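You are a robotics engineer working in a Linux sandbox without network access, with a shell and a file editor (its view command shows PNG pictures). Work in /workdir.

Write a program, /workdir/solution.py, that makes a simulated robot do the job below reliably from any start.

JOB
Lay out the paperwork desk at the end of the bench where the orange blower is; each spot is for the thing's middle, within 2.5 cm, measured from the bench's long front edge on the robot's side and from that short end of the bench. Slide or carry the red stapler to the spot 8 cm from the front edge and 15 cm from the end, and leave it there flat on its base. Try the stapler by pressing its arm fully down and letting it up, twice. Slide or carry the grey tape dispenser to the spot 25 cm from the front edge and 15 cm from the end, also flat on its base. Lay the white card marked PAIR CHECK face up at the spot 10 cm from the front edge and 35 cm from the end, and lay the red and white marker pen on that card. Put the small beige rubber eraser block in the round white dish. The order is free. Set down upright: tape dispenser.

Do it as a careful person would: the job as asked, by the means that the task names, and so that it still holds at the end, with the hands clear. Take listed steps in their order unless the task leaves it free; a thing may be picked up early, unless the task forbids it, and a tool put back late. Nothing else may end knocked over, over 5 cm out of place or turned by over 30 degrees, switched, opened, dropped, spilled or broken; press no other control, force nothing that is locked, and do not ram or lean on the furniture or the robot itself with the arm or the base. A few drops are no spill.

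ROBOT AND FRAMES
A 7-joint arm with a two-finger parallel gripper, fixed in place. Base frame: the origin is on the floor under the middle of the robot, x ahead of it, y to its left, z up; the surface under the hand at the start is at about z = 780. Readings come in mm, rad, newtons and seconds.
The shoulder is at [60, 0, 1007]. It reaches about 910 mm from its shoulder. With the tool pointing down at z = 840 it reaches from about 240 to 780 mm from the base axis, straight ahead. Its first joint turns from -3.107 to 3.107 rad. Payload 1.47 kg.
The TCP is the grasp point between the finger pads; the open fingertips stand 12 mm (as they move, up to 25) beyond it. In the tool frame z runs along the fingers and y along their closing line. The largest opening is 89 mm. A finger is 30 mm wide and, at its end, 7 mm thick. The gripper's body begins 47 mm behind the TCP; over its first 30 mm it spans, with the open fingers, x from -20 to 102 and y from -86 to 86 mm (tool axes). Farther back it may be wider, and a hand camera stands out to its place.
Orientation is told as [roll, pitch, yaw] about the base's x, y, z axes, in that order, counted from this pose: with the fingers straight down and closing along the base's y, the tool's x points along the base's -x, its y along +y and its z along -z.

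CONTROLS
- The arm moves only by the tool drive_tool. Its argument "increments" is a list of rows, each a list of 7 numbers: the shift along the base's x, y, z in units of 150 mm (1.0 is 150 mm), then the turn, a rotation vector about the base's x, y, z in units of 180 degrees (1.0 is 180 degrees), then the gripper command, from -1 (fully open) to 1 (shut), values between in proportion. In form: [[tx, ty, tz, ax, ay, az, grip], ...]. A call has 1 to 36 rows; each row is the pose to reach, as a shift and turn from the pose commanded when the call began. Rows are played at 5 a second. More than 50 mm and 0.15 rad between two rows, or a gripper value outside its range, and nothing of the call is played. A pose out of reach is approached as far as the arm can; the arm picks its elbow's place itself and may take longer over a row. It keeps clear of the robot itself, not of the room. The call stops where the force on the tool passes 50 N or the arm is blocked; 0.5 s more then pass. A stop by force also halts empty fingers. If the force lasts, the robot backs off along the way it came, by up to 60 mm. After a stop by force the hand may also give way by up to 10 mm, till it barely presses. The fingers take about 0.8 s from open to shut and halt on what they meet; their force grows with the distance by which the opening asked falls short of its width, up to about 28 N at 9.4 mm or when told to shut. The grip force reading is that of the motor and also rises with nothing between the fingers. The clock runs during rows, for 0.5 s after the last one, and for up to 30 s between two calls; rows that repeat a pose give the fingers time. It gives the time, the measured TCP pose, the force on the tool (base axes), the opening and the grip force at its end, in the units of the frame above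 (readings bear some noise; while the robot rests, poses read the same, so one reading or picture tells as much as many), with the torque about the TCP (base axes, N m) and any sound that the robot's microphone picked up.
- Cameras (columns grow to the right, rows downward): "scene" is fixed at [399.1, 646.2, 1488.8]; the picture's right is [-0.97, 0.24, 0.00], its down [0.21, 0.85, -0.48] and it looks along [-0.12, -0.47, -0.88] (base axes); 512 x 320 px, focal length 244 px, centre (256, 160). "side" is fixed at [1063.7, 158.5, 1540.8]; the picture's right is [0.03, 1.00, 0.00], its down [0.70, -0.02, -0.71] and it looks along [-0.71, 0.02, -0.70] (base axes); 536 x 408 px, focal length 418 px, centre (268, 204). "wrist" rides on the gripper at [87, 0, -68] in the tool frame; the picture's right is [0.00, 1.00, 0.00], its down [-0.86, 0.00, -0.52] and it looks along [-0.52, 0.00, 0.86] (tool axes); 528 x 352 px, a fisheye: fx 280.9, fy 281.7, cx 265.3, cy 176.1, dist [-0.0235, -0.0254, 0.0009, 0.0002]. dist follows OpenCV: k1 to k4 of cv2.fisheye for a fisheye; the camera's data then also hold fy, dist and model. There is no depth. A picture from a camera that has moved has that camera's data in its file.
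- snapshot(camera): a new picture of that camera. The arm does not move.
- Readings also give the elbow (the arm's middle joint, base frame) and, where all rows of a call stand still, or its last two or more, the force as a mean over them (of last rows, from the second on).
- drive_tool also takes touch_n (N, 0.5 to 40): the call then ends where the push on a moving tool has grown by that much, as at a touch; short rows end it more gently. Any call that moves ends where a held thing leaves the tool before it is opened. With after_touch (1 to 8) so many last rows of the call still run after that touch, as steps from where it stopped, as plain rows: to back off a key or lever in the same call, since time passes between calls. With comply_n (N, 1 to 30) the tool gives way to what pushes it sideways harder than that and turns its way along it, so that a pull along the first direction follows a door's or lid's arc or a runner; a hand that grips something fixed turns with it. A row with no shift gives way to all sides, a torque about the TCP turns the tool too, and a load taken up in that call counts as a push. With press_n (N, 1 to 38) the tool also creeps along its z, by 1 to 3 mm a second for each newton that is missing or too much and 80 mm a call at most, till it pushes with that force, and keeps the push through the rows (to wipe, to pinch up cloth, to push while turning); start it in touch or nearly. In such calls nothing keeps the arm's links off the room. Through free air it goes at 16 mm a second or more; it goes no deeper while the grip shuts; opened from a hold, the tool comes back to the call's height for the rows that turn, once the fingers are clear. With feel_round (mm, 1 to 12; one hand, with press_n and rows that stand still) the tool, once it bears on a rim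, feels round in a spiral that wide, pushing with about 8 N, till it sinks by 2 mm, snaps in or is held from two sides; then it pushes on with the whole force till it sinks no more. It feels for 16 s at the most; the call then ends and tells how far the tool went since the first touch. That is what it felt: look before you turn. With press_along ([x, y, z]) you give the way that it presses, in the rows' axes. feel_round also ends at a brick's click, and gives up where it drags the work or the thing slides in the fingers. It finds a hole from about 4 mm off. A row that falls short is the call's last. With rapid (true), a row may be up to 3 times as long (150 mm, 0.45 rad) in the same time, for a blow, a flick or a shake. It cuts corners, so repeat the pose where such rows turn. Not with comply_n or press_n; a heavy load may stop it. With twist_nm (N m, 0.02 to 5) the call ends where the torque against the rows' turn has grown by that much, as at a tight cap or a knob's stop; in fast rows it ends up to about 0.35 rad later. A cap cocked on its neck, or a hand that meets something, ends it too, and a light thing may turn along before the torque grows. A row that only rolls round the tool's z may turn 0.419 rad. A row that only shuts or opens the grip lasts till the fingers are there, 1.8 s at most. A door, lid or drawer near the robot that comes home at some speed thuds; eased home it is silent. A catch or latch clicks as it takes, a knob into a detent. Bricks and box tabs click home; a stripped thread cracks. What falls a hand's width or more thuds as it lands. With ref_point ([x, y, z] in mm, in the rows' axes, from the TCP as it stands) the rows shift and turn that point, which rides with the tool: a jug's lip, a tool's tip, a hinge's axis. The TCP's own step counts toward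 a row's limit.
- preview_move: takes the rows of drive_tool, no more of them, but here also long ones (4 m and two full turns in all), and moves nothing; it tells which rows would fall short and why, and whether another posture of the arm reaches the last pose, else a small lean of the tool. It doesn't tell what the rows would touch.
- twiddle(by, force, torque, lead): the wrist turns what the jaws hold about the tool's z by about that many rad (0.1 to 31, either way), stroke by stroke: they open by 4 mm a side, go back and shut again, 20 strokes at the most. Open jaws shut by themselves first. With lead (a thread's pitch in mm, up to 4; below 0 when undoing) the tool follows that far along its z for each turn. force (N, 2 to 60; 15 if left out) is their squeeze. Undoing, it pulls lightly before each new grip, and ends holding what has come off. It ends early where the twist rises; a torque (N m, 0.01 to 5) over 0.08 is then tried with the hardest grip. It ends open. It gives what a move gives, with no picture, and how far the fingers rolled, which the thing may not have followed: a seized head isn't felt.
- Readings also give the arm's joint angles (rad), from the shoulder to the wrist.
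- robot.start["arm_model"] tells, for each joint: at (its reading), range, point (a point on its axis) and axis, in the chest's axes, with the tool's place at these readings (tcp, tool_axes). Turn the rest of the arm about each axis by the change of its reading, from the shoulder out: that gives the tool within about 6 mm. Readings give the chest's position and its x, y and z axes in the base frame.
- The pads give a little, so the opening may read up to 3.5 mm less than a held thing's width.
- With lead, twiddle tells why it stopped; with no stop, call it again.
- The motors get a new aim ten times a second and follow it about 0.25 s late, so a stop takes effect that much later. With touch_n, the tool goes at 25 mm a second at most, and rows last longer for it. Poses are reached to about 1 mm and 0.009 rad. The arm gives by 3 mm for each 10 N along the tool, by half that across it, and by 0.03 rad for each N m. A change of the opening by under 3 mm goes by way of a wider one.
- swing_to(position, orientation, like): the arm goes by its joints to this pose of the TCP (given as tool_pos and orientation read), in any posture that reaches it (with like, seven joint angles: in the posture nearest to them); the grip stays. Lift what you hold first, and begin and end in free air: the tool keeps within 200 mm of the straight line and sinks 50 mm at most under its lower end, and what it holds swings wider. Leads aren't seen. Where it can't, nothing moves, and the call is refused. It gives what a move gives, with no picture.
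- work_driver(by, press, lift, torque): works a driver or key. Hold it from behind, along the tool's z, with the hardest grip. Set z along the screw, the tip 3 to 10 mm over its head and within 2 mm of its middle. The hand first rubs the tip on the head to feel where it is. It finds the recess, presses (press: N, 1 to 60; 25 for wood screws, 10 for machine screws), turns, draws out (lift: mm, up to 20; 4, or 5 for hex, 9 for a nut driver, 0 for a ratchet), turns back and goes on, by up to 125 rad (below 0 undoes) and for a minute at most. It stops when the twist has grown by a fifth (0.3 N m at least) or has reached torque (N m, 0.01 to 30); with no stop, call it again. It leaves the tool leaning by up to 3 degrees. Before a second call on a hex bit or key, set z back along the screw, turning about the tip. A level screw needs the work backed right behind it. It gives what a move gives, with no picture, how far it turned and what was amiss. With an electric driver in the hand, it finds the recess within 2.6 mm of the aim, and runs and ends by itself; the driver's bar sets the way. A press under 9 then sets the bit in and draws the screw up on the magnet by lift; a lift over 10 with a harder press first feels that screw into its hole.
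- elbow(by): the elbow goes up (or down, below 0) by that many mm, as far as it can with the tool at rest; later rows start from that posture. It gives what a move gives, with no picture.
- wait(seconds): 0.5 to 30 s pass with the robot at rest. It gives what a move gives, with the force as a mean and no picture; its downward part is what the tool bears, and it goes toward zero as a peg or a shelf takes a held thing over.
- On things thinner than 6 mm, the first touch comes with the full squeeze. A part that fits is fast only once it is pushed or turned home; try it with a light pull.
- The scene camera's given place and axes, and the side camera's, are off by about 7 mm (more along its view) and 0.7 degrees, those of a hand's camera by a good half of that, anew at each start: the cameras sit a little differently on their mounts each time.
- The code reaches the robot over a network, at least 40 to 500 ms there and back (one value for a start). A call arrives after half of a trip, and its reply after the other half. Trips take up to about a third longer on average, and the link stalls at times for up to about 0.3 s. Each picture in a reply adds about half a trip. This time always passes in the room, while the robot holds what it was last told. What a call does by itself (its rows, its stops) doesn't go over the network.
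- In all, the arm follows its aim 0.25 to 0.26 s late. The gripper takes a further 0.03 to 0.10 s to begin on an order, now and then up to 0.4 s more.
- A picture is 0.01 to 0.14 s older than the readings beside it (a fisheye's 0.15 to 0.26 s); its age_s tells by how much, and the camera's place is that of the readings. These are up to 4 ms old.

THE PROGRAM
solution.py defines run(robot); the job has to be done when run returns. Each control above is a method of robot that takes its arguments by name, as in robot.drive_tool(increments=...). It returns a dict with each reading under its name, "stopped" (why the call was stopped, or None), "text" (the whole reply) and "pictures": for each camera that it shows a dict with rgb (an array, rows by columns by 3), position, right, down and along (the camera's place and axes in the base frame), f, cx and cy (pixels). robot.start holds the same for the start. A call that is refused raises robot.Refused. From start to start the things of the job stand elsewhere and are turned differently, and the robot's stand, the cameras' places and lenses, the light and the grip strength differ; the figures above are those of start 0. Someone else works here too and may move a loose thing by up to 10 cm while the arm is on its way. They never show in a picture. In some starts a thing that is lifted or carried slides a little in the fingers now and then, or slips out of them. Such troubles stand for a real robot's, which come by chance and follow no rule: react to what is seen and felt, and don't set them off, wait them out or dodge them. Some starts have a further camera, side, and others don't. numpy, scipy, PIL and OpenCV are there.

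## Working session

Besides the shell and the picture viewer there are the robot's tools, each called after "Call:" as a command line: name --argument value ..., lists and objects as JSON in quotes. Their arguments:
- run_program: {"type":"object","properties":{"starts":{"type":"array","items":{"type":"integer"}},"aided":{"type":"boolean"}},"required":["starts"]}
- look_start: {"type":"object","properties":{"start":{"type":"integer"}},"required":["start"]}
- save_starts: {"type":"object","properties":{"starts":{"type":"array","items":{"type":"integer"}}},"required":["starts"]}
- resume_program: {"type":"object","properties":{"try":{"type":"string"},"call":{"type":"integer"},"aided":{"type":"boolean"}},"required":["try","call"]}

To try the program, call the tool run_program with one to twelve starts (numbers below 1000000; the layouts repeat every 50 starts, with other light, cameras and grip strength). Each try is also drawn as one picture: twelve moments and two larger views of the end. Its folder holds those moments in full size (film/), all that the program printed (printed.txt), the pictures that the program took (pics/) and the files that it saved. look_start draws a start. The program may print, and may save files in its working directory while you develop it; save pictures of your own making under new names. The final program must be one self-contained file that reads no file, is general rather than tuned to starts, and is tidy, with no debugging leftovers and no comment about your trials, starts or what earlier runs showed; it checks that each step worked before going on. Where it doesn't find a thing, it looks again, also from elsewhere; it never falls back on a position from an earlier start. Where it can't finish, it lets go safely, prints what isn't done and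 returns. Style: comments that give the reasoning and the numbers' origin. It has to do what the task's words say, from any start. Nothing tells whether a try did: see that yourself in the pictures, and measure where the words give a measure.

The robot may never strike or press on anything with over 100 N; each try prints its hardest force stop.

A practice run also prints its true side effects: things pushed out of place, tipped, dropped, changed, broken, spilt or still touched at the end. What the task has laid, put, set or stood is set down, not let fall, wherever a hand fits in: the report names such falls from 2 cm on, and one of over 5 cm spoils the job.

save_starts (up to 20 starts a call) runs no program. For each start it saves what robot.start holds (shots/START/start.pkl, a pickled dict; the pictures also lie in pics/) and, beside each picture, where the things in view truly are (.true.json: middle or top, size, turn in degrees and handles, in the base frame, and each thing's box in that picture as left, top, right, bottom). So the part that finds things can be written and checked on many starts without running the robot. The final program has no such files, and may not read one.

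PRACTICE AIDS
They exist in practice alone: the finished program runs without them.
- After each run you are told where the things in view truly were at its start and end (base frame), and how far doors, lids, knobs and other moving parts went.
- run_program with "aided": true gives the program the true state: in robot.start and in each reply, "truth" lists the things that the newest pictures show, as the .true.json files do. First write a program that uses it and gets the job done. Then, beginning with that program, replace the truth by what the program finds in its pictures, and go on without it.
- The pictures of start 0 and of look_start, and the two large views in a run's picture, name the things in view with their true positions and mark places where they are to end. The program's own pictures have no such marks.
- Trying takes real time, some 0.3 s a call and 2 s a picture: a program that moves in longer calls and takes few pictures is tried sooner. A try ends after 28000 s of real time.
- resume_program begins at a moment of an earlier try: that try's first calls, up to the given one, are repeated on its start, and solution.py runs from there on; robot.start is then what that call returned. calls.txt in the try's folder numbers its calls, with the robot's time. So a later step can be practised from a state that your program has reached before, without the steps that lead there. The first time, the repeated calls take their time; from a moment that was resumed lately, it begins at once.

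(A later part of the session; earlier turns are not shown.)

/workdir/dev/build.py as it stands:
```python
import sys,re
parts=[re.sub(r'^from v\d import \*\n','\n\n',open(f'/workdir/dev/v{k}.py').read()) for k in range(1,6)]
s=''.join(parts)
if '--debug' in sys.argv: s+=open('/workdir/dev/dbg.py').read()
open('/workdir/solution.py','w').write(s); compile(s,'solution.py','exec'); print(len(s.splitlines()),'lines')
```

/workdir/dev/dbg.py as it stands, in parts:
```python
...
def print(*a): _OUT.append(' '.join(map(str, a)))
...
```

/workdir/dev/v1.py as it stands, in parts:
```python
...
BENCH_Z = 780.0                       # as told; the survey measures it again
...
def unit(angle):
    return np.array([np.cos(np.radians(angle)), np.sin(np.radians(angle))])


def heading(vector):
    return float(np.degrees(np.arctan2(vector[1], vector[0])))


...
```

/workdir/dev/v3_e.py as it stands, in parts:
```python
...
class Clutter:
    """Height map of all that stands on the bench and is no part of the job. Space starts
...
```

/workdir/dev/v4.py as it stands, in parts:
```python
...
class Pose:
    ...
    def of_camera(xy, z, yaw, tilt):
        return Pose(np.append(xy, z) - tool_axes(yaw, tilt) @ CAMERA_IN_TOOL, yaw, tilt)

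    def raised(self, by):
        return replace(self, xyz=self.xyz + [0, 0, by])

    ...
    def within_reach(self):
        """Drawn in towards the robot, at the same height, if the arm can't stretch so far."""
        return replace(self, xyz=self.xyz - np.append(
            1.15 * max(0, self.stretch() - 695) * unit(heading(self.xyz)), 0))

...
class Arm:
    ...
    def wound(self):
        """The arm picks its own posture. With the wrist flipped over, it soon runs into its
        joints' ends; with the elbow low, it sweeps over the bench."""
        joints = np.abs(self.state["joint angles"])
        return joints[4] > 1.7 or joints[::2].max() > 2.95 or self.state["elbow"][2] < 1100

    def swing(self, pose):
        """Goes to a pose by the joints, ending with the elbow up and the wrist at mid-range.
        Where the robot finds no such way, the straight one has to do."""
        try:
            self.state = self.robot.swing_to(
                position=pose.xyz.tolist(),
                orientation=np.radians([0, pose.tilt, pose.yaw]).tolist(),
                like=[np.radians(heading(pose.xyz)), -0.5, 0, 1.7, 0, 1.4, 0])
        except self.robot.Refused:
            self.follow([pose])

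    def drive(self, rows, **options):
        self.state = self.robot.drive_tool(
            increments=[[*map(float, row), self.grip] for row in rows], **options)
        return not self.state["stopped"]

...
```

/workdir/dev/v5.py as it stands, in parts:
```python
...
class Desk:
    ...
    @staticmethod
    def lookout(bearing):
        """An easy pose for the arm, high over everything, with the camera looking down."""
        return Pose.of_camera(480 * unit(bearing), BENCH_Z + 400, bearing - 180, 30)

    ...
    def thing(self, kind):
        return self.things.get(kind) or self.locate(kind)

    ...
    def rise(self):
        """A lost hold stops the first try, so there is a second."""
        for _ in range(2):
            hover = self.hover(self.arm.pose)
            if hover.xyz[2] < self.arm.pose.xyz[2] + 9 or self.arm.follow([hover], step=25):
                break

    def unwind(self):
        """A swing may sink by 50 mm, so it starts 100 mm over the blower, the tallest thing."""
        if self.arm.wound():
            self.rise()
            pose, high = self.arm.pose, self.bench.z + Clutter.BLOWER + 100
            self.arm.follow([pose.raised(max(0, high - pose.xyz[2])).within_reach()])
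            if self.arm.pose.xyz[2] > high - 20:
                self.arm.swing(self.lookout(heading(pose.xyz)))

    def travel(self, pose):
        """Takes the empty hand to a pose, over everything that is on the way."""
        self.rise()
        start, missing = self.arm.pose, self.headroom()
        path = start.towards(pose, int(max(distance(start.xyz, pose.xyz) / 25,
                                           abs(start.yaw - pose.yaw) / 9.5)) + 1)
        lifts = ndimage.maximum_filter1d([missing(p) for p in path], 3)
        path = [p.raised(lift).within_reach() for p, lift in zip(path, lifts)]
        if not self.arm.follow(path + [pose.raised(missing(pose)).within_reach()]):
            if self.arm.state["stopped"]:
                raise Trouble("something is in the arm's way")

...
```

```bash
cd /workdir; sed -n 12,125p runs/037_start520/dbg.txt | cut -c1-170; cat dev/dbg.py
```

```text
    fit[6] stapler [452, 68] yaw-45 s1.00 err [-0.2  0.6] 0 z16
    fit[6] tape dispenser [692, 182] yaw-46 s0.74 err [-1.4  0.1] -1 z36
    fit[6] card [511, 180] yaw135 s1.00 err [ 0.1 -0.3] 0 z1
    fit[6] marker pen [304, 238] yaw-52 s0.89 err [1.1 1.2] -0 z9
about to put the eraser in the dish
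   choose_shove ('eraser', 0)
      #17 t44 drive r30 uv[193, 207] h161.1 rpy[0, 48, -125] w88.7 F[-0.27, -0.14, -0.51] j3 0.6   
    fit[7] eraser [166, 357] yaw146 s0.92 err [-0.6 -1.2] 1 z8
      #19 t47 drive r3 uv[193, 207] h161.2 rpy[0, 48, -125] w66.1 F[0.16, -0.03, 0.35] j3 0.6   
      #20 t49 drive r4 uv[194, 206] h160.1 rpy[0, 48, -124] w66.1 F[0.02, -0.2, -0.18] j3 0.6   
      #21 t56 drive r33 uv[173, 319] h58.7 rpy[0, 48, -124] w66.1 F[0.11, 0.02, 0.09] j3 -0.1 {'touch_n': 2.5}  
    fit[8] eraser [166, 356] yaw145 s0.95 err [-0.5 -1.4] 0 z8
   approach ('eraser', 'x=0 tips=3 width=56 opening=66 cost=9 turn=-270 tilt=48 y=0 firm=0', 'clear', 3.5)
      #23 t60 drive r16 uv[168, 349] h30.5 rpy[0, 48, -124] w66.1 F[-0.16, 0.17, -0.42] j3 -0.1 {'touch_n': 2.5}  
      #24 t62 drive r3 uv[168, 349] h30.7 rpy[0, 48, -125] w56.2 F[0.06, -0.05, 0.21] j3 -0.1   
   free_place ('eraser', [218, 168])
      #25 t63 drive r3 uv[168, 350] h41.6 rpy[0, 48, -125] w56.2 F[-0.14, 0.02, -0.16] j3 -0.1   
      #26 t67 drive r10 uv[213, 316] h41.1 rpy[0, 48, -125] w56.2 F[-0.15, -0.22, 0.02] j3 -0.1 {'touch_n': 4.0}  
      #27 t71 drive r12 uv[229, 249] h55.4 rpy[0, 48, -125] w56.2 F[-0.42, 0.1, -0.48] j3 -0.2 {'touch_n': 4.0}  
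      #28 t75 drive r14 uv[224, 170] h41.8 rpy[0, 48, -125] w56.2 F[-0.11, 0.17, -0.66] j3 -0.2 {'touch_n': 4.0}  
      #29 t77 drive r4 uv[219, 161] h41.8 rpy[0, 48, -125] w56.2 F[0.38, -0.05, -0.58] j3 -0.3 {'touch_n': 4.0}  
      #30 t78 drive r3 uv[219, 160] h42.8 rpy[0, 48, -124] w56.2 F[-0.01, -0.03, -0.38] j3 -0.3 {'touch_n': 4.0}  
      #31 t81 drive r14 uv[220, 160] h31.1 rpy[0, 48, -124] w56.2 F[0.1, -0.4, 1.0] j3 -0.3 {'touch_n': 2} TOUCH 
      #32 t82 drive r3 uv[220, 160] h31.1 rpy[0, 48, -124] w60.9 F[0.1, 0.09, -0.03] j3 -0.3   
      #33 t85 drive r10 uv[247, 18] h160.3 rpy[0, 48, -124] w60.9 F[-0.43, -0.45, 0.63] j3 -0.3   
      #34 t86 drive r3 uv[247, 18] h160.2 rpy[0, 48, -124] w88.8 F[-0.01, -0.09, -0.03] j3 -0.3   
    fit[9] eraser [218, 169] yaw147 s0.89 err [ 0.1 -0.6] 2 z8
about to put the eraser in the dish
   choose_shove ('eraser', 0)
UNWIND [1.246, -0.761, -0.302, 2.833, 2.403, -0.26, -2.543]
      #36 t89 drive r6 uv[249, 18] h291.4 rpy[0, 48, -124] w88.8 F[-0.05, 0.19, 0.2] j3 -0.4   
      #37 t91 drive r8 uv[253, 85] h298.9 rpy[0, 30, -142] w88.8 F[-0.08, -0.22, 0.43] j3 -0.7   
      #38 t96 drive r19 uv[219, 168] h159.2 rpy[0, 0, 147] w88.8 F[0.02, 0.15, -0.41] j3 0.1   
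    fit[10] eraser [218, 169] yaw145 s0.95 err [-0.1 -0.5] 0 z8
      #40 t98 drive r3 uv[219, 168] h159.2 rpy[0, 0, 147] w56.3 F[0.01, 0.16, 0.01] j3 0.1   
      #41 t99 drive r4 uv[217, 170] h161.2 rpy[0, 0, 145] w56.3 F[0.07, -0.15, 0.14] j3 0.2   
      #42 t105 drive r23 uv[217, 169] h55.7 rpy[0, 0, 145] w56.3 F[-0.18, 0.46, -0.28] j3 0.5 {'touch_n': 2.5}  
    fit[11] eraser [219, 169] yaw145 s0.95 err [ 0.4 -1.1] -0 z8
   approach ('eraser', 'x=0 tips=3 width=40 opening=56 cost=0 turn=-360 tilt=0 y=0 firm=1', 'clear', 20.9)
      #44 t108 drive r12 uv[218, 168] h29.5 rpy[0, 0, 145] w56.3 F[0.06, 0.0, 0.08] j3 0.5 {'touch_n': 2.5}  
      #45 t110 drive r3 uv[218, 168] h29.7 rpy[0, 0, 145] w39.9 F[0.26, 0.13, 0.15] j3 0.5   
      #46 t111 drive r3 uv[218, 169] h40.7 rpy[0, 0, 145] w39.9 F[-0.3, -0.42, 0.32] j3 0.5   
      #47 t116 drive r12 uv[170, 172] h80.5 rpy[0, 0, 150] w39.9 F[0.03, 0.29, 0.03] j3 0.6 {'touch_n': 4.0}  
      #48 t119 drive r10 uv[128, 212] h81.1 rpy[0, 0, 150] w39.9 F[0.31, 0.28, -0.18] j3 0.6 {'touch_n': 4.0}  
      #49 t121 drive r6 uv[110, 230] h81.5 rpy[0, 0, 150] w39.9 F[0.01, 0.06, -0.37] j3 0.6 {'touch_n': 4.0}  
      #50 t122 drive r3 uv[110, 232] h81.7 rpy[0, 0, 150] w39.9 F[0.26, 0.08, -0.01] j3 0.6 {'touch_n': 4.0}  
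    fit[12] dish [111, 229] yaw0 s0.80 err [ 0.2 -0.7] 0 z23
      #52 t130 drive r32 uv[110, 230] h38.0 rpy[0, 0, 150] w39.9 F[0.05, -0.06, -0.41] j3 0.6 {'touch_n': 2}  
      #53 t131 drive r3 uv[110, 230] h38.0 rpy[0, 0, 150] w44.7 F[-0.29, 0.1, -0.11] j3 0.6   
      #54 t133 drive r7 uv[110, 230] h141.3 rpy[-1, 0, 150] w44.7 F[-0.2, 0.3, 0.5] j3 0.7   
      #55 t134 drive r3 uv[109, 230] h148.2 rpy[-1, 0, 150] w44.7 F[0.3, 0.2, 0.7] j3 0.8   
      #56 t135 drive r3 uv[109, 230] h148.7 rpy[-1, 0, 150] w88.9 F[0.24, -0.06, -0.01] j3 0.8   
    fit[13] eraser [105, 229] yaw151 s0.98 err [-3.6  1.9] 1 z16
about to stand the tape dispenser on its spot
   arrange ([162, 256], -75, 'dish', [75, 210], 'home', [110, 230], 'gap', 9)
UNWIND [0.911, 1.166, 0.77, 0.426, 2.449, -1.644, -1.412]
      #58 t137 drive r3 uv[110, 229] h153.1 rpy[-1, 0, 150] w88.9 F[0.3, 0.5, -0.5] j3 0.8   
      #59 t138 drive r6 uv[109, 227] h158.4 rpy[-1, 0, 150] w88.9 F[-0.6, -0.5, 0.6] j3 0.8   
      #60 t139 drive r4 uv[109, 227] h158.5 rpy[-1, 0, 150] w88.9 F[-0.5, -0.5, 0.6] j3 0.8   
    fit[14] dish [111, 230] yaw0 s0.96 err [ 0.4 -0.3] 0 z23
      #62 t141 drive r3 uv[110, 227] h158.4 rpy[-1, 0, 150] w30.3 F[-0.1, -0.16, 0.06] j3 0.8   
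      #63 t142 drive r4 uv[111, 227] h159.6 rpy[-1, 0, 150] w30.3 F[-0.2, 0.0, -0.2] j3 0.8   
      #64 t146 drive r17 uv[110, 229] h84.8 rpy[0, 0, 150] w30.3 F[-0.3, -0.02, 0.11] j3 0.8 {'touch_n': 2.5}  
    fit[15] dish [111, 230] yaw0 s0.82 err [ 0.3 -0.6] 0 z23
   approach ('dish', 'x=0 tips=29 width=52 opening=30 cost=0 turn=-210 tilt=0 y=0 firm=1', 'clear', 65.0)
      #66 t150 drive r13 uv[111, 231] h52.7 rpy[0, 0, 150] w30.3 F[0.16, 0.18, 0.29] j3 0.8 {'touch_n': 2.5}  
      #67 t151 drive r3 uv[111, 231] h52.4 rpy[0, 0, 150] w51.8 F[-0.17, 0.16, -0.4] j3 0.8   
      #68 t155 drive r13 uv[74, 210] h52.5 rpy[-1, 0, 150] w51.8 F[0.25, 0.15, -2.28] j3 0.8 {'touch_n': 12}  
      #69 t156 drive r3 uv[74, 210] h54.0 rpy[-1, 0, 150] w29.9 F[-0.13, 0.03, -0.07] j3 0.8   
      #70 t158 drive r7 uv[74, 209] h159.6 rpy[0, 0, 150] w29.9 F[0.32, -0.21, 0.61] j3 0.8   
      #71 t160 drive r3 uv[74, 209] h160.0 rpy[0, 0, 150] w88.8 F[-0.2, -0.01, -0.32] j3 0.8   
    fit[16] dish [74, 210] yaw0 s0.95 err [-0.3 -0.9] 0 z23
   choose_shove ('marker pen', 0)
UNWIND [0.901, 1.073, 0.831, 0.63, 2.435, -1.609, -1.258]
      #73 t162 drive r6 uv[74, 208] h174.2 rpy[0, 0, 150] w88.8 F[-0.7, 0.4, 0.3] j3 0.7   
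      #74 t165 drive r13 uv[304, 237] h160.3 rpy[0, 0, 128] w88.8 F[0.08, -0.18, 0.21] j3 0.7   
    fit[17] marker pen [304, 237] yaw-52 s0.85 err [0.7 0.8] -0 z9
      #76 t168 drive r3 uv[304, 237] h160.3 rpy[0, 0, 128] w34.6 F[-0.03, 0.47, 0.2] j3 0.7   
      #77 t170 drive r4 uv[303, 237] h161.3 rpy[0, 0, 128] w34.6 F[-0.15, 0.23, -0.23] j3 0.7   
      #78 t175 drive r23 uv[305, 239] h59.8 rpy[0, 0, 127] w34.6 F[0.18, -0.06, 0.0] j3 0.7 {'touch_n': 2.5}  
      #79 t176 drive r3 uv[305, 238] h59.6 rpy[0, 0, 128] w34.6 F[-0.21, 0.07, 0.05] j3 0.7 {'touch_n': 2.5}  
    fit[18] marker pen [305, 237] yaw-52 s0.76 err [0.6 0.5] 0 z9
   approach ('marker pen', 'x=0 tips=2 width=16 opening=34 cost=0 turn=-540 tilt=0 y=0 firm=1', 'clear', 19.5)
      #81 t180 drive r13 uv[305, 238] h29.4 rpy[0, 0, 128] w34.6 F[-0.04, 0.04, -0.11] j3 0.7 {'touch_n': 2.5}  
      #82 t181 drive r3 uv[305, 238] h29.6 rpy[0, 0, 128] w16.7 F[-0.04, 0.06, 0.06] j3 0.7   
   free_place ('marker pen', [320, 212])
      #83 t183 drive r3 uv[305, 238] h41.4 rpy[0, 0, 128] w16.7 F[-0.26, 0.05, 0.59] j3 0.7   
      #84 t185 drive r7 uv[320, 211] h40.1 rpy[0, 0, 128] w16.7 F[-0.02, 0.13, 0.03] j3 0.7 {'touch_n': 4.0}  
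      #85 t186 drive r3 uv[320, 212] h41.4 rpy[0, 0, 128] w16.7 F[0.08, 0.02, -0.19] j3 0.7 {'touch_n': 4.0}  
      #86 t189 drive r14 uv[321, 213] h29.4 rpy[1, 0, 128] w16.7 F[-0.3, -0.4, -0.3] j3 0.7 {'touch_n': 2} TOUCH 
      #87 t190 drive r3 uv[321, 213] h29.4 rpy[1, 0, 128] w24.4 F[0.03, 0.07, -0.2] j3 0.7   
      #88 t193 drive r8 uv[322, 213] h161.2 rpy[0, 0, 128] w24.4 F[-0.08, -0.23, 0.48] j3 0.8   
      #89 t194 drive r3 uv[322, 213] h161.1 rpy[0, 0, 128] w88.6 F[0.24, -0.04, 0.04] j3 0.8   
    fit[19] marker pen [320, 212] yaw-52 s0.84 err [0.7 1.3] -0 z9
about to stand the tape dispenser on its spot
   arrange ([162, 256], -75, 'dish', [74, 210], 'home', [110, 230], 'gap', 9)
   choose_shove ('tape dispenser', 0)
UNWIND [0.339, 0.909, 0.768, 0.942, 2.557, -1.47, -1.295]
      #91 t198 drive r6 uv[321, 209] h227.0 rpy[-1, 0, 128] w88.6 F[0.0, 0.3, -0.3] j3 0.1   
      #92 t200 drive r18 uv[412, 199] h207.5 rpy[0, 3, 129] w88.6 F[0.6, 0.6, -0.1] j3 0.2   
    NOT FOUND[20] tape dispenser
UNWIND [0.457, 1.005, 0.166, 0.457, 2.944, -1.674, -1.731]
      #94 t201 drive r5 uv[412, 197] h215.3 rpy[-1, 3, 129] w88.6 F[-0.2, 0.3, -0.3] j3 0.2   
      #95 t206 drive r27 uv[643, 151] h203.3 rpy[0, 25, -150] w88.6 F[0.1, 0.3, 0.4] j3 1.9   
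    fit[21] tape dispenser [693, 183] yaw-45 s0.67 err [-0.8  0.2] 0 z36
      #97 t210 drive r19 uv[652, 164] h182.9 rpy[0, 19, 177] w88.6 F[0.3, -0.3, 0.3] j3 1.5   
    fit[22] tape dispenser [693, 183] yaw-45 s0.49 err [-0.6  0. ] -0 z36
      #99 t212 drive r3 uv[652, 164] h182.8 rpy[0, 19, 177] w71.8 F[0.19, 0.19, 0.15] j3 1.5   
      #100 t212 drive r13 uv[652, 164] h181.8 rpy[0, 19, 176] w71.8 F[0.3, -0.8, -0.4] j3 1.5   
      #101 t214 drive r18 uv[652, 164] h177.6 rpy[0, 19, 173] w72.0 F[1.5, -0.2, 0.1] j3 1.5 {'touch_n': 2.5}  
the hand was held up on its way down
      #102 t215 drive r3 uv[652, 164] h176.7 rpy[0, 19, 173] w88.7 F[0.07, -0.04, -0.04] j3 1.5   
    fit[23] tape dispenser [692, 183] yaw-45 s0.50 err [-0.6  0.8] 0 z36
      #104 t217 drive r13 uv[652, 163] h176.7 rpy[0, 19, 172] w88.7 F[0.3, -0.1, -0.5] j3 1.5   


# ---- DEBUG (development only)
import pickle as _pk, time as _time
_NAMES = {'stapler': 'stapler', 'tape dispenser': 'tape dispenser', 'card': 'check card', 'marker pen': 'marker pen', 'eraser': 'crepe eraser', 'dish': 'dipping dish'}
_LOG = []; _T = {}; _D = []; _OUT = []; _T0 = {}
import builtins as _b
def print(*a): _OUT.append(' '.join(map(str, a)))
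def _uv(xy): return np.round(_D[0].bench.margins(np.array(xy[:2]))).astype(int).tolist() if _D and _D[0].bench else None
class _Spy:
    def __init__(s, r): s.r = r; s.start = r.start; s.Refused = r.Refused; s.n = 0; s.last = r.start
    def __getattr__(s, name):
        f = getattr(s.r, name)
        def call(**k):
            o = f(**k); s.n += 1
            for t in o.get('truth') or []: _T[t['name']] = t; _T0.setdefault(t['name'], t)
            if name == 'snapshot':
                _LOG.append(dict(n=s.n, pic=o['pictures']['wrist'], at=s.last, truth=o.get('truth'), mount=_D[0].mount.copy(), things={k.name: (t.xy, t.yaw, t.z) for k, t in _D[0].things.items()}))
            elif 'tool_pos' in o:
                s.last = o
                opt = {a: b for a, b in k.items() if a != 'increments'}
                print(f"      #{s.n} t{o['clock']:.0f} {name[:5]} r{len(k.get('increments', []))} uv{_uv(o['tool_pos'])} h{o['tool_pos'][2]-780:.1f} rpy{np.round(np.degrees(o['orientation'])).astype(int).tolist()} w{o['gripper_width']} F{o.get('mean force', o['force'])} j3 {o['joint angles'][2]:.1f}", opt if name[0] == 'd' and opt else '', ('TOUCH' if 'changed by as much' in (o['stopped'] or '') else 'STOP ' + o['stopped'][:110] if o['stopped'] else ''), o.get('heard') or '')
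            return o
        return call
_note = Desk.note
def _note2(self, thing):
    if thing is not None:
        t = _T.get(_NAMES[thing.kind.name]); e = ''
        if t and 'centre' in t: e = f"err {np.round(thing.xy - t['centre'][:2], 1)} {wrap(thing.yaw - t['yaw'], thing.kind.period or 1):.0f} z{t['centre'][2]-780:.0f}"
        print(f"    fit[{len(_LOG)-1}] {thing.kind.name} {_uv(thing.xy)} yaw{wrap(thing.yaw):.0f} s{thing.score:.2f}", e)
    _note(self, thing)
Desk.note = _note2
def _wrap(name, show):
    f = getattr(Desk, name)
    def g(self, *a, **k):
        r = f(self, *a, **k); print('  ', name, show(self, a, r)); return r
    setattr(Desk, name, g)
_wrap('approach', lambda s, a, r: (a[0].name, ' '.join(f'{k}={float(v):.0f}' for k, v in vars(r[1]).items()), 'clear', round(float(r[1].pose(r[0]).clearance(s.obstacles(a[0], ERASER if a[0] is DISH else None), hand_boxes(max(r[1].opening, r[1].width)))), 1)))
_wrap('arrange', lambda s, a, r: (_uv(r[0].xy), round(r[0].yaw), 'dish', _uv(r[1]), 'home', _uv(s.dish_home), 'gap', round(float(r[0].gap(r[1]) - 45))))
_wrap('choose_shove', lambda s, a, r: (a[0].kind.name, int(r)))
_uw = Desk.unwind
def _uw2(self):
    if self.arm.wound(): print('UNWIND', self.arm.state['joint angles'])
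    _uw(self)
Desk.unwind = _uw2
_wrap('free_place', lambda s, a, r: (r.kind.name, _uv(r.xy)))
_look = Desk.look
def _look2(self, wanted, held=None):
    r = _look(self, wanted, held)
    if not r: print(f'    NOT FOUND[{len(_LOG)-1}]', wanted.name)
    return r
Desk.look = _look2
_init = Desk.__init__
def _init2(self, robot): _init(self, robot); _D[:] = [self]
Desk.__init__ = _init2
_run = run
def run(robot):
    t0 = _time.process_time(); _LOG.clear(); _T.clear(); _D.clear(); _OUT.clear(); _T0.clear()
    try: _run(_Spy(robot))
    finally:
        d = _D[0]
        _pk.dump(dict(log=_LOG, bench=d.bench and vars(d.bench), home=d.dish_home), open('log.pkl', 'wb'))
        open('dbg.txt', 'w').write('\n'.join(_OUT))
        _b.print(' '.join(('NF%s%s' % (l[13:l.index(']')+1], l.split()[-1][:4]) if 'NOT F' in l else l.split()[4][:5] if l.startswith('about') else '<' + l[:60] + '>') for l in _OUT if l[0] != ' ' or 'NOT F' in l)[:500], '| STOPs', sum('STOP' in l for l in _OUT))
        if 'bench end' in _T:
            U = unit(_T['bench end']['yaw']); V = unit(_T['bench end']['yaw'] + 90); C = _T['bench end']['top'][:2] - 240 * U - 170 * V
            c = lambda n, T=_T: np.array(T[n]['centre'][:2])
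            _b.print('off:', [round(float(distance(c(_NAMES[k.name]), C + u * U + v * V))) for k, (u, v) in SPOTS.items()], 'pen', round(distance(c('marker pen'), c('check card'))), 'eraser', round(distance(c('crepe eraser'), c('dipping dish'))), 'dish', round(distance(c('dipping dish'), c('dipping dish', _T0))))
        _b.print('cpu', round(_time.process_time() - t0), 'pictures', len(_LOG))
```

```bash
cd /workdir/dev; sed -n 380,699p v5.py
```

```text
        obstacles = self.obstacles(thing.kind, support)
        goal = self.choose_goal(thing, grip, goals(), obstacles)[1]
        if not self.carry(thing, grip, goal):
            return False
        if support:
            held, before = self.in_hand(thing, grip), self.things[support]
            self.look(support, held)
            if self.things[support].differs(before, 7):
                goal = self.choose_goal(held, grip, goals(), obstacles)[1]
                if not self.carry(held, grip, goal):
                    return False
            else:                     # the earlier view of it was the better one
                self.things[support] = before
        return self.lower(grip, goal)

    def move(self, kind, goals=None, support=None):
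        """One try at taking a thing to one of goals(), or else just to a free place."""
        way = self.choose_shove(self.thing(kind))
        if way:
            return self.shove(kind, way)
        thing, grip = self.approach(kind, GRIPS[kind], goals)
        if self.pick(thing, grip):
            delivered = False
            try:
                delivered = goals and grip.firm and self.deliver(thing, grip, goals, support)
                if not delivered:
                    held = self.in_hand(thing, grip)
                    self.carry(held, grip, self.free_place(held, grip, waiting=not goals))
            except Slip as slip:      # it is set down here, and gripped anew at the next try
                print(slip)
            self.things[kind] = replace(self.in_hand(thing, grip), z=self.bench.z)
            if self.arm.laden() and not delivered:
                self.lower(grip, self.things[kind])
            if self.arm.laden():      # the dish has no room for more than 5 mm
                self.arm.set_opening(self.arm.opening + (5 if support is DISH else 8))
        self.back_off(kind)

    def choose_shove(self, thing):
        """How far a thing has to go along its length before it can be gripped; mostly 0.
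        A shove is worth it where the hand has under 2 mm to spare or has touched something."""
        obstacles = self.obstacles(thing.kind)[:, :2]
        least = min(0, thing.gap(obstacles).min() - 2)
        options = [(0, 0)]
        for side in (-1, 1):
            cost = crowding(2) + crowding(self.choose_grip(thing, shoves(thing.kind, -side))[1])
            for way in side * np.arange(30, 211, 30):
                there = thing.ahead(way)
                if (there.gap(obstacles).min() < least
                        or self.bench.margins(there.body()[:, :2]).min() < 10):
                    break
                options.append((cost + abs(way) / 20, way))

        def awkward(way):
            there = thing.ahead(way)
            return (crowding(self.choose_grip(there, GRIPS[thing.kind])[1])
                    + 15 * sum(there.gap(bad.xyz[:2]) < 10 for bad in self.touches))

        return cheapest(options, awkward)[1]

    def shove(self, kind, way):
        """Pushes a thing along its length, which can't tip it over. It may veer, so after
        100 mm at most it is looked at again."""
        planned, side, way = self.things[kind], np.sign(way), np.clip(way, -100, 100)
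        thing, grip = self.approach(kind, shoves(kind, -side), lambda: [planned.ahead(way)])
        # If someone has moved it meanwhile, the plan is void.
        if not thing.differs(planned, 15) and self.feel(grip.pose(thing)):
            # Sliding takes less than its weight; more means that it has met something.
            self.arm.follow([grip.pose(thing.ahead(way + side * more)) for more in (10, 0)],
                            step=5, touch_n=WEIGHTS.get(kind, 0) + 4)
            self.things[kind] = replace(thing, xy=self.in_hand(thing, grip).xy)
        self.back_off(kind)

    def drag_dish(self, xy):
        dish, grip = self.approach(DISH, GRIPS[DISH], lambda: [replace(self.things[DISH], xy=xy)])
        # An eraser that leans inside may stop the fingers early; 8 mm under the rim will do.
        self.arm.go(grip.pose(dish), step=3, touch_n=TOUCH)
        short = self.arm.pose.xyz[2] - grip.pose(dish).xyz[2]
        if short < DISH.size[2] - 8 - grip.tips:
            self.arm.set_opening(grip.width)
            self.arm.go(grip.pose(replace(dish, xy=xy)).raised(short), step=4, touch_n=12)
            self.arm.set_opening(grip.opening)
        # This shift is the robot's own, so it must not be taken for someone else's.
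        shift = self.in_hand(dish, grip).xy - dish.xy
        for kind in [DISH] + [ERASER] * bool(self.eraser_in_dish()):
            self.things[kind] = replace(self.things[kind], xy=self.things[kind].xy + shift)
        self.back_off(DISH)

    def slide_card(self):
        """One stroke, which leaves the card face up. At 7 N the pads take it along; pressed
        harder, it judders. They creep over it by about a sixth of the way, so strokes are
        kept to 105 mm."""
        card, grip = self.approach(CARD, GRIPS[CARD])
        goal = replace(card, xy=self.spot(CARD) + (self.spot(CARD) - card.xy).clip(-80, 80) / 6)
        route = plan_route(self.bench, self.obstacles(), card, goal, grip, toll=3)[:8]
        pose = grip.pose(card)
        self.arm.follow([pose.raised(-4)], step=2, touch_n=3)
        level = self.arm.pose.xyz[2] - pose.xyz[2]
        if level < 6:
            self.arm.drive([[0.0] * 6] * 4, press_n=7)
            stroke = [grip.pose(replace(card, xy=xy)).raised(level) for xy, _, _ in route[1:]]
            self.arm.follow(stroke, step=5.5, press_n=7, touch_n=20)
            self.things[CARD] = replace(card, xy=self.in_hand(card, grip).xy)
        self.back_off(CARD)

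    def press_stapler(self):
        """The arm's spring takes 7 N over its 12 mm of travel, so 11 N at that depth means
        that it has come down on the base."""
        stapler, grip = self.approach(STAPLER, PRESSES)
        top = grip.pose(stapler)
        while self.presses < 2:
            free = self.arm.push()
            self.arm.follow([top.raised(3)], step=4)
            self.arm.follow([top.raised(-13)], step=2)
            for _ in range(9):
                if self.arm.push() - free > 11:
                    break
                self.arm.drive([[0, 0, -1.5 / 150, 0, 0, 0]] * 3)
            depth = top.xyz[2] - self.arm.pose.xyz[2]
            pressed = self.arm.push() - free > 11 and 9 < depth < 19
            self.arm.follow([top.raised(10)], step=4)
            if not pressed:
                break
            self.presses += 1
        self.back_off(STAPLER)

    def let_go(self):
        """After trouble: sets down whatever is held, and takes the hand clear."""
        if self.arm.laden():
            pose = self.arm.pose
            self.arm.follow([pose.raised(self.bench.z + 25 - pose.xyz[2])], step=2, touch_n=8)
            self.arm.set_opening(self.arm.opening + 8)
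        if self.clutter:
            self.rise()

    # -- laying out

    def spot(self, kind):
        return self.bench.spot(*SPOTS[kind])

    def dish_places(self, places, *ignored):
        """Cost of having the dish at each place: close to others or to the bench's edge."""
        gaps = self.room(DISH, ERASER, PEN, *ignored)(places) - DISH_RADIUS
        margin = min(50, self.bench.margins(self.dish_home).min())
        overhang = np.maximum(0, margin - self.bench.margins(places).min(axis=1))
        return crowding(gaps + 4) + 3 * overhang

    def arrange(self, kind):
        """The pose at a thing's spot and the dish's last place that leave most to spare, of
        the spot's 25 mm, of the dish's 50 mm and between the two."""
        thing, dish = self.thing(kind), self.thing(DISH)
        places = np.vstack([dish.xy, around(self.dish_home, (12, 22, 30, 36, 41, 45))])
        away = distance(places, self.dish_home)
        dish_cost = (self.dish_places(places, kind) + away / 10 + np.maximum(0, away - 38)
                     + 100 * (away > DISH_LEEWAY) + 5 * (distance(places, dish.xy) > 0))
        room = self.room(kind, DISH, ERASER, PEN)
        rim = kind.body[np.abs(kind.body[:, 1]) == kind.size[1] / 2]
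        options = []
        near_spot = around(self.spot(kind), (0, 7, 13, 17, 20), 20)
        for xy, turn in product(near_spot, range(-80, 91, 10)):
            goal = replace(thing, xy=xy, yaw=heading(self.bench.along) + turn, z=self.bench.z)
            costs = (dish_cost + np.clip(6 - finger_room(goal, places), 0, 8)
                     + 3 * np.maximum(0, 3 + DISH_RADIUS - goal.gap(places)))
            off = distance(xy, self.spot(kind))
            cost = (costs.min() + off / 4 + max(0, off - 14) + abs(turn) / 25
                    + crowding(room(goal.world(rim)[:, :2]).min() - 8))
            options.append((cost, goal, places[np.argmin(costs)]))
        return min(options, key=lambda option: option[0])[1:]

    def make_room(self, place):
        """Takes away what lies in this place and isn't yet where it belongs. True if
        there was something; the caller then plans anew."""
        for kind in (PEN, ERASER, STAPLER, DISPENSER, CARD):
            thing = self.thing(kind)
            if kind is place.kind or place.gap_to(thing) > 5:
                continue
            if kind is ERASER and self.eraser_in_dish() or kind in SPOTS and self.on_spot(kind):
                continue
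            if kind is CARD:
                self.slide_card()
            else:
                self.move(kind)
            return True
        return False

    def set_out(self, kind):
        """One try at standing the stapler or the dispenser on its spot. Where the dish leaves
        no room for the fingers, it is first drawn aside."""
        goal, dish_xy = self.arrange(kind)
        dish = self.things[DISH]
        if finger_room(goal, dish.xy) < 2:
            places = around(dish_xy, range(0, 41, 4))
            aside = places[np.argmin(self.dish_places(places, kind) + distance(places, dish_xy) / 4
                                     + 2 * np.maximum(0, 6 - finger_room(goal, places)))]
            if self.make_room(replace(dish, xy=aside)):
                return
            self.drag_dish(aside)
            if finger_room(goal, self.things[DISH].xy) < 0:
                return
        if not self.make_room(goal):
            self.aims[kind] = goal.xy
            self.move(kind, lambda: [goal, replace(goal, yaw=goal.yaw + 180)])

    def return_dish(self):
        places = around(self.dish_home, (0, 12, 22, 30, 34, 38, 41, 43, 45), 5)
        gaps = np.min([self.thing(kind).gap(places) for kind in (STAPLER, DISPENSER)], axis=0)
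        self.drag_dish(places[np.argmin(self.dish_places(places, STAPLER, DISPENSER)
                                        + distance(places, self.dish_home) / 2
                                        + 2 * np.maximum(0, 3 + DISH_RADIUS - gaps))])

    def lay_card(self):
        card = self.thing(CARD)
        on_top = [kind for kind in (PEN, STAPLER, DISPENSER) if card.gap_to(self.thing(kind)) < -3]
        if on_top:
            self.move(on_top[0])
        elif not self.make_room(replace(card, xy=self.spot(CARD))):
            self.slide_card()

    def lay_pen(self):
        def goals():
            card = self.things[CARD]
            top = card.z + CARD.size[2]
            return [Thing(PEN, card.xy, card.yaw + turn, top) for turn in (0, 180)]

        if not self.on_spot(CARD):
            raise Trouble("the pen has to wait for the card")
        self.move(PEN, goals, CARD)

    def put_eraser(self):
        def goals():
            """The fingers fill the dish's narrower bottom, so they stop 6 mm over its floor."""
            dish = self.things[DISH]
            return [Thing(ERASER, dish.xy, yaw, dish.z + DISH_FLOOR + 6) for yaw in ALL_ROUND]

        self.move(ERASER, goals, DISH)

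    # -- checking

    def on_spot(self, kind):
        """Within 15 mm, or as near as the neighbours allow."""
        xy = self.thing(kind).xy
        allowed = distance(self.aims.get(kind, self.spot(kind)), self.spot(kind)) + 5
        return distance(xy, self.spot(kind)) < np.clip(allowed, 15, SPOT_LEEWAY)

    def eraser_in_dish(self):
        """Within 15 mm of the middle it can't be lying across the 82 mm wide mouth."""
        dish = self.thing(DISH)
        return ERASER in self.things and distance(self.things[ERASER].xy, dish.xy) < 15

    def dish_in_place(self):
        return distance(self.thing(DISH).xy, self.dish_home) < DISH_LEEWAY

    def pen_on_card(self):
        """Its middle is at least its own thickness inside the card's edges."""
        return self.thing(CARD).gap(self.thing(PEN).xy) < -18

    def steps(self):
        """(what is to be done, whether it is, one try at it, tries allowed). The eraser goes
        first and the card late, as that clears the others' spots and the card's way. The
        dispenser goes before the stapler, as it can be gripped from above when they are close."""
        return [
            ("put the eraser in the dish", self.eraser_in_dish, self.put_eraser, 5),
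            ("stand the tape dispenser on its spot", lambda: self.on_spot(DISPENSER),
             lambda: self.set_out(DISPENSER), 8),
            ("stand the stapler on its spot", lambda: self.on_spot(STAPLER),
             lambda: self.set_out(STAPLER), 8),
            ("press the stapler twice", lambda: self.presses >= 2, self.press_stapler, 3),
            ("draw the dish back to its place", self.dish_in_place, self.return_dish, 3),
            ("lay the card on its spot", lambda: self.on_spot(CARD), self.lay_card, 12),
            ("lay the pen on the card", self.pen_on_card, self.lay_pen, 5),
        ]

    def inspect(self):
        """Looks at each thing once more from straight above. The outlines are those of
        upright things, so one that has tipped over isn't found."""
        for kind in (PEN, CARD, STAPLER, DISPENSER, DISH, ERASER):
            pose = self.view_of(self.thing(kind).xy)
            if distance(pose.xyz, self.arm.pose.xyz) > 40:
                self.unwind()
                self.travel(pose)
            self.locate(kind)

    def attempt(self, action):
        """Trouble with one step doesn't keep the others from being tried."""
        try:
            action()
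        except (Trouble, self.robot.Refused) as trouble:
            print(trouble)
            self.let_go()
            return False
        return True

    def lay_out(self):
        """Works through the steps, checks the whole desk, and mends what has gone amiss.
        Returns what isn't done."""
        def work(name, done, one_try, tries):
            for _ in range(tries):
                if done():
                    break
                print("about to", name)
                one_try()
            if done():
                undone.remove(name)

        undone = [name for name, *_ in self.steps()]
        if not self.attempt(self.survey):
            return undone
        for _ in range(3):
            undone = [name for name, *_ in self.steps()]
            for step in self.steps():
                self.attempt(lambda: work(*step))
            if self.attempt(self.inspect):
                undone = [name for name, done, *_ in self.steps() if not done()]
                if not undone:
                    break
        return undone


def run(robot):
    undone = Desk(robot).lay_out()
    print("not done: " + "; ".join(undone) if undone else "the desk is laid out")
```

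```bash
cd /workdir; sed -n 30,42p runs/037_start520/calls.txt | cut -c1-200; grep -n -c "" runs/037_start520/calls.txt; for r in runs/03[5-7]_start*; do echo -n "$r: "; grep -c UNWIND $r/dbg.txt | tr '\n' ' '; grep -c ' swing' $r/dbg.txt; done; grep -h UNWIND runs/0[2-3]*/dbg.txt | head -60
```

```text
30 77.9 s drive_tool
31 80.6 s drive_tool
32 82.0 s drive_tool
33 84.7 s drive_tool
34 86.3 s drive_tool
35 86.4 s snapshot
36 88.8 s drive_tool
37 91.2 s drive_tool
38 95.8 s drive_tool
39 95.9 s snapshot
40 97.9 s drive_tool
41 99.4 s drive_tool
42 104.7 s drive_tool
272
runs/035_start176: 0 1
runs/035_start407: 0 1
runs/035_start408: 1 2
runs/035_start62: 0 1
runs/036_start500: 0 1
runs/036_start501: 0 1
runs/036_start502: 0 1
runs/036_start504: 0 1
runs/036_start509: 0 1
runs/036_start510: 0 1
runs/036_start511: 0 1
runs/036_start513: 0 1
runs/036_start514: 0 1
runs/036_start515: 0 1
runs/037_start516: 0 1
runs/037_start519: 0 1
runs/037_start520: 9 2
runs/037_start521: 0 1
runs/037_start522: 0 1
runs/037_start523: 0 1
runs/037_start527: 0 1
runs/037_start528: 0 1
runs/037_start529: 0 1
UNWIND [1.377, -0.593, -0.23, 2.754, 2.468, -0.157, -2.56]
UNWIND [0.747, 0.192, 0.227, 2.323, 2.546, 0.225, -2.733]
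UNWIND [1.445, -0.614, -0.267, 2.77, 2.316, -0.175, -2.403]
UNWIND [1.246, -0.761, -0.302, 2.833, 2.403, -0.26, -2.543]
UNWIND [0.911, 1.166, 0.77, 0.426, 2.449, -1.644, -1.412]
UNWIND [0.901, 1.073, 0.831, 0.63, 2.435, -1.609, -1.258]
UNWIND [0.339, 0.909, 0.768, 0.942, 2.557, -1.47, -1.295]
UNWIND [0.457, 1.005, 0.166, 0.457, 2.944, -1.674, -1.731]
UNWIND [-0.042, 1.244, 1.524, 0.382, 1.576, -1.576, -2.623]
UNWIND [0.054, 1.239, 1.319, 0.473, 1.566, -1.6, -1.967]
UNWIND [0.035, 1.237, 1.323, 0.51, 1.567, -1.6, -1.946]
UNWIND [0.089, 0.672, 1.382, 1.805, 2.449, -1.274, -0.691]
```

```bash
cd /workdir; cp solution.py dev/solution_debug_037.py
cat > solution.py <<'EOF'
import numpy as np
def run(robot):
    s = robot.start
    print(s['tool_pos'], np.degrees(s['orientation']), s['joint angles'], s['elbow'])
    x, y, z = s['tool_pos']
    b = np.degrees(np.arctan2(y, x))
    def tryit(name, pos, ori, like):
        try:
            o = robot.swing_to(position=list(map(float,pos)), orientation=np.radians(ori).tolist(), **({'like': like} if like else {}))
            print(name, 'OK', o['tool_pos'], np.degrees(o['orientation']).round(), o['joint angles'], o['elbow'], o['clock'])
            return True
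        except robot.Refused as e:
            print(name, 'refused:', e)
            return False
    u = np.array([np.cos(np.radians(b)), np.sin(np.radians(b))])
    like = [np.radians(b), -0.5, 0, 1.7, 0, 1.4, 0]
    for name, r, zz, tilt in (('lookout', 438.6, 1078, 30), ('far', 520, 1078, 30), ('far0', 520, 1078, 0), ('near', 380, 1078, 30), ('high', 440, 1180, 30), ('t0', 440, 1078, 0)):
        if tryit(name, [*(r * u), zz], [0, tilt, b - 180], like):
            break
    print({k: v for k, v in robot.start.items() if k == 'arm_model'})
EOF
```

```text
(no output)
```

Call:
resume_program --try "037_start520" --call 36

```text
start 520: the program ran to its end; ended at 92 s after 2 calls; force stops 0; side effects: none; picture: runs/038_start520/film.png
truly, at the start (base frame, mm): stapler middle [473.0, 118.0, 796.0], turned -45.0 degrees; bench end top [396.0, 340.0, 780.0], turned -45.0 degrees; stapler arm middle [474.0, 117.0, 821.0], turned to -0.0 degrees (shut 0.0, open 9.0); tape dispenser middle [725.0, 29.0, 816.0], turned -45.0 degrees; check card middle [594.0, 156.0, 781.0], turned -45.0 degrees; marker pen middle [488.0, 342.0, 789.0], turned -52.0 degrees; crepe eraser middle [476.0, 526.0, 788.0], turned -35.0 degrees; dip dish top [346.0, 475.0, 788.0], turned 7.0 degrees
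truly, at the end (base frame, mm): stapler middle [473.0, 118.0, 796.0], turned -45.0 degrees; bench end top [396.0, 340.0, 780.0], turned -45.0 degrees; stapler arm middle [474.0, 117.0, 821.0], turned to -0.0 degrees (shut 0.0, open 9.0); tape dispenser middle [725.0, 29.0, 816.0], turned -45.0 degrees; check card middle [594.0, 156.0, 781.0], turned -45.0 degrees; marker pen middle [488.0, 342.0, 789.0], turned -52.0 degrees; crepe eraser middle [379.0, 356.0, 788.0], turned -35.0 degrees; dip dish top [346.0, 475.0, 788.0], turned 7.0 degrees; dipping dish middle [346.0, 475.0, 803.0], turned 7.0 degrees; parcel scale tare button middle [625.0, 314.0, 799.0], slid to -0.0 (shut 0.0, open 2.0); short end of the ankle strap middle [700.0, 235.0, 866.0]; blower switch middle [551.0, 566.0, 836.0], turned to -12.0 degrees (shut -12.0, open 12.0); parcel scale middle [647.0, 414.0, 789.0], turned -45.0 degrees; heat dial middle [497.0, 618.0, 840.0], turned to -45.0 degrees (shut -45.0, open 45.0); blower head middle [585.0, 656.0, 945.0], turned to -0.0 degrees (shut -30.0, open 25.0); ankle strap middle [749.0, 238.0, 843.0]
truly, parts that move: stapler arm turns from 0 (shut) to 9 (open) degrees: -0 at the start, -0 to -0 on the way, -0 at the end; heat dial turns from -45 (shut) to 45 (open) degrees: -45 at the start, -45 to -45 on the way, -45 at the end; parcel scale tare button slides from 0 (shut) to 2 (open) mm: -0 at the start, -0 to -0 on the way, -0 at the end; silver right shoe ankle chain turns from -70 (shut) to 70 (open) degrees: 0 at the start, 0 to 0 on the way, 0 at the end; silver left shoe ankle chain turns from -70 (shut) to 70 (open) degrees: 0 at the start, 0 to 0 on the way, 0 at the end; blower head turns from -30 (shut) to 25 (open) degrees: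 -0 at the start, -0 to -0 on the way, -0 at the end; blower switch turns from -12 (shut) to 12 (open) degrees: -12 at the start, -12 to -12 on the way, -12 at the end; top drawer slides from 0 (shut) to 315 (open) mm: 0 at the start, 0 to 0 on the way, 0 at the end
[293.6, 226.6, 1071.3] [   0.           47.95656745 -124.21724998] [1.564, -0.89, -0.387, 2.478, 2.456, -0.752, -2.609] [78.0, -196.8, 1231.5]
lookout refused: it found no way there; nothing moved
far OK [412.2, 317.6, 1077.6] [  -0.   30. -142.] [0.017, -0.494, 0.63, 2.295, 0.419, 0.754, -0.225] [-43.0, 28.5, 1286.8] 92.4
{'arm_model': {'at': [-0.89134, -0.22235, 0.53128, 1.78076, 0.11118, 1.55422, 2.76862], 'range': [[-3.05433, 3.05433], [-2.02458, 2.05949], [-3.05433, 3.05433], [-0.05236, 3.15905], [-3.05433, 3.05433], [-1.65806, 3.10669], [-3.05433, 3.05433]], 'point': [[60.0, 0.0, 0.0], [60.0, 0.0, 0.0], [19.4, 50.3, 285.8], [67.8, 32.6, 295.8], [391.1, -84.5, 366.8], [391.1, -84.5, 366.8], [461.8, -112.3, 269.8]], 'axis': [[0.0, 0.0, 1.0], [0.7779, 0.6283, 0.0], [-0.1386, 0.1716, 0.9754], [0.3602, 0.9261, -0.1117], [0.9311, -0.3643, -0.0173], [0.3643, 0.9313, -0.0008], [-0.0009, -0.0005, -1.0]], 'slides': [False, False, False, False, False, False, False], 'tcp': [461.7, -112.3, 120.0], 'tool_axes': [[-1.0, -0.0002, 0.0009], [-0.0002, 1.0, -0.0005], [-0.0009, -0.0005, -1.0]]}}
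```

```bash
cd /workdir/dev; cp v4.py v4_f.py; cp v5.py v5_f.py; python - <<'EOF'
s = open('v4.py').read()
old = s[s.index('    def swing(self, pose):'):s.index('    def drive(self, rows')]
new = '''    def swing(self, pose):
        """Goes to a pose by the joints, ending with the elbow up and the wrist at mid-range.
        False, with nothing moved, where the robot finds no such way."""
        try:
            self.state = self.robot.swing_to(
                position=pose.xyz.tolist(),
                orientation=np.radians([0, pose.tilt, pose.yaw]).tolist(),
                like=[np.radians(heading(pose.xyz)), -0.5, 0, 1.7, 0, 1.4, 0])
        except self.robot.Refused:
            return False
        return True

'''
open('v4.py', 'w').write(s.replace(old, new))
s = open('v5.py').read()
s = s.replace('''    def lookout(bearing):
        """An easy pose for the arm, high over everything, with the camera looking down."""
        return Pose.of_camera(480 * unit(bearing), BENCH_Z + 400, bearing - 180, 30)''',
'''    def lookout(bearing, radius=480):
        """An easy pose for the arm, high over everything, with the camera looking down."""
        return Pose.of_camera(radius * unit(bearing), BENCH_Z + 400, bearing - 180, 30)''')
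old = s[s.index('    def unwind(self):'):s.index('    def travel(self, pose):')]
new = '''    def unwind(self):
        """A swing may sink by 50 mm, so it starts 100 mm over the blower, the tallest thing.
        A flipped wrist that can't get so high with the fingers down can with them leaning."""
        if not self.arm.wound():
            return
        self.rise()
        pose, high = self.arm.pose, self.bench.z + Clutter.BLOWER + 100
        bearing = heading(pose.xyz)
        if not self.arm.follow([pose.raised(max(0, high - pose.xyz[2])).within_reach()]):
            self.travel(self.lookout(bearing))
        if self.arm.pose.xyz[2] > high - 20:
            for turn, radius in product((0, -20, 20), (560, 620, 480)):
                if self.arm.swing(self.lookout(bearing + turn, radius)):
                    break

'''
open('v5.py', 'w').write(s.replace(old, new))
EOF
cat build.py; python build.py; cd ..; python - <<'EOF'
s = open('solution.py').read()
s += '''

def run(robot):
    d = Desk(robot)
    d.arm.grip = -1.0
    class B: z = 780.0
    d.bench = B()
    d.headroom = lambda: (lambda pose: max(0, 780 + 160 - pose.xyz[2]))
    f = d.arm.follow
    def follow(*a, **k):
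        r = f(*a, **k); s = d.arm.state
        print('follow', r, s['tool_pos'], np.degrees(s['orientation']).round(), s['joint angles'], s['elbow']); return r
    d.arm.follow = follow
    g = d.arm.swing
    def swing(*a, **k):
        r = g(*a, **k); s = d.arm.state
        print('swing', r, s['tool_pos'], np.degrees(s['orientation']).round(), s['joint angles'], s['elbow']); return r
    d.arm.swing = swing
    d.unwind()
    d.unwind()
'''
open('solution.py', 'w').write(s)
EOF
```

```text
import sys,re
parts=[re.sub(r'^from v\d import \*\n','\n\n',open(f'/workdir/dev/v{k}.py').read()) for k in range(1,6)]
s=''.join(parts)
if '--debug' in sys.argv: s+=open('/workdir/dev/dbg.py').read()
open('/workdir/solution.py','w').write(s); compile(s,'solution.py','exec'); print(len(s.splitlines()),'lines')
1748 lines
```

Call:
resume_program --try "037_start520" --call 56

```text
start 520: the program ran to its end; ended at 148 s after 4 calls; force stops 0; side effects: none; picture: runs/039_start520/film.png
truly, at the start (base frame, mm): stapler middle [473.0, 118.0, 796.0], turned -45.0 degrees; bench end top [396.0, 340.0, 780.0], turned -45.0 degrees; stapler arm middle [474.0, 117.0, 821.0], turned to -0.0 degrees (shut 0.0, open 9.0); tape dispenser middle [725.0, 29.0, 816.0], turned -45.0 degrees; check card middle [594.0, 156.0, 781.0], turned -45.0 degrees; marker pen middle [488.0, 342.0, 789.0], turned -52.0 degrees; crepe eraser middle [476.0, 526.0, 788.0], turned -35.0 degrees; dip dish top [346.0, 475.0, 788.0], turned 7.0 degrees
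truly, at the end (base frame, mm): stapler middle [473.0, 118.0, 796.0], turned -45.0 degrees; bench end top [396.0, 340.0, 780.0], turned -45.0 degrees; stapler arm middle [474.0, 117.0, 821.0], turned to -0.0 degrees (shut 0.0, open 9.0); tape dispenser middle [725.0, 29.0, 816.0], turned -45.0 degrees; check card middle [594.0, 156.0, 781.0], turned -45.0 degrees; marker pen middle [488.0, 342.0, 789.0], turned -52.0 degrees; crepe eraser middle [347.0, 476.0, 796.0], turned -30.0 degrees; dip dish top [346.0, 475.0, 788.0], turned 7.0 degrees; dipping dish middle [346.0, 475.0, 803.0], turned 7.0 degrees; heat dial middle [497.0, 618.0, 840.0], turned to -45.0 degrees (shut -45.0, open 45.0); blower switch middle [551.0, 566.0, 836.0], turned to -12.0 degrees (shut -12.0, open 12.0); blower head middle [585.0, 656.0, 945.0], turned to -0.0 degrees (shut -30.0, open 25.0); hot-air blower middle [562.0, 633.0, 872.0], turned -45.0 degrees; parcel scale tare button middle [625.0, 314.0, 799.0], slid to -0.0 (shut 0.0, open 2.0); parcel scale middle [647.0, 414.0, 789.0], turned -45.0 degrees
truly, parts that move: stapler arm turns from 0 (shut) to 9 (open) degrees: -0 at the start, -0 to -0 on the way, -0 at the end; parcel scale tare button slides from 0 (shut) to 2 (open) mm: -0 at the start, -0 to -0 on the way, -0 at the end; blower switch turns from -12 (shut) to 12 (open) degrees: -12 at the start, -12 to -12 on the way, -12 at the end; heat dial turns from -45 (shut) to 45 (open) degrees: -45 at the start, -45 to -45 on the way, -45 at the end; blower head turns from -30 (shut) to 25 (open) degrees: -0 at the start, -0 to -0 on the way, -0 at the end
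follow True [345.3, 474.3, 933.0] [ -1.  -1. 150.] [0.909, 1.161, 0.778, 0.424, 2.443, -1.651, -1.415] [204.0, 245.5, 1091.8]
follow False [344.4, 473.3, 938.7] [ -1.  -0. 150.] [0.901, 1.147, 0.799, 0.443, 2.431, -1.655, -1.405] [206.5, 244.7, 1093.9]
follow True [259.0, 354.6, 1077.6] [   0.   30. -126.] [1.018, -0.18, 0.093, 1.904, 3.053, -0.899, -2.937] [54.6, 2.5, 1306.9]
swing True [305.3, 418.9, 1077.2] [   0.   30. -126.] [0.361, -0.436, 0.614, 2.267, 0.33, 0.73, -0.138] [-30.7, -1.0, 1289.8]
```

```bash
cd /workdir/dev; python build.py --debug; awk 'length>100' v?.py | head
```

```text
1817 lines
```

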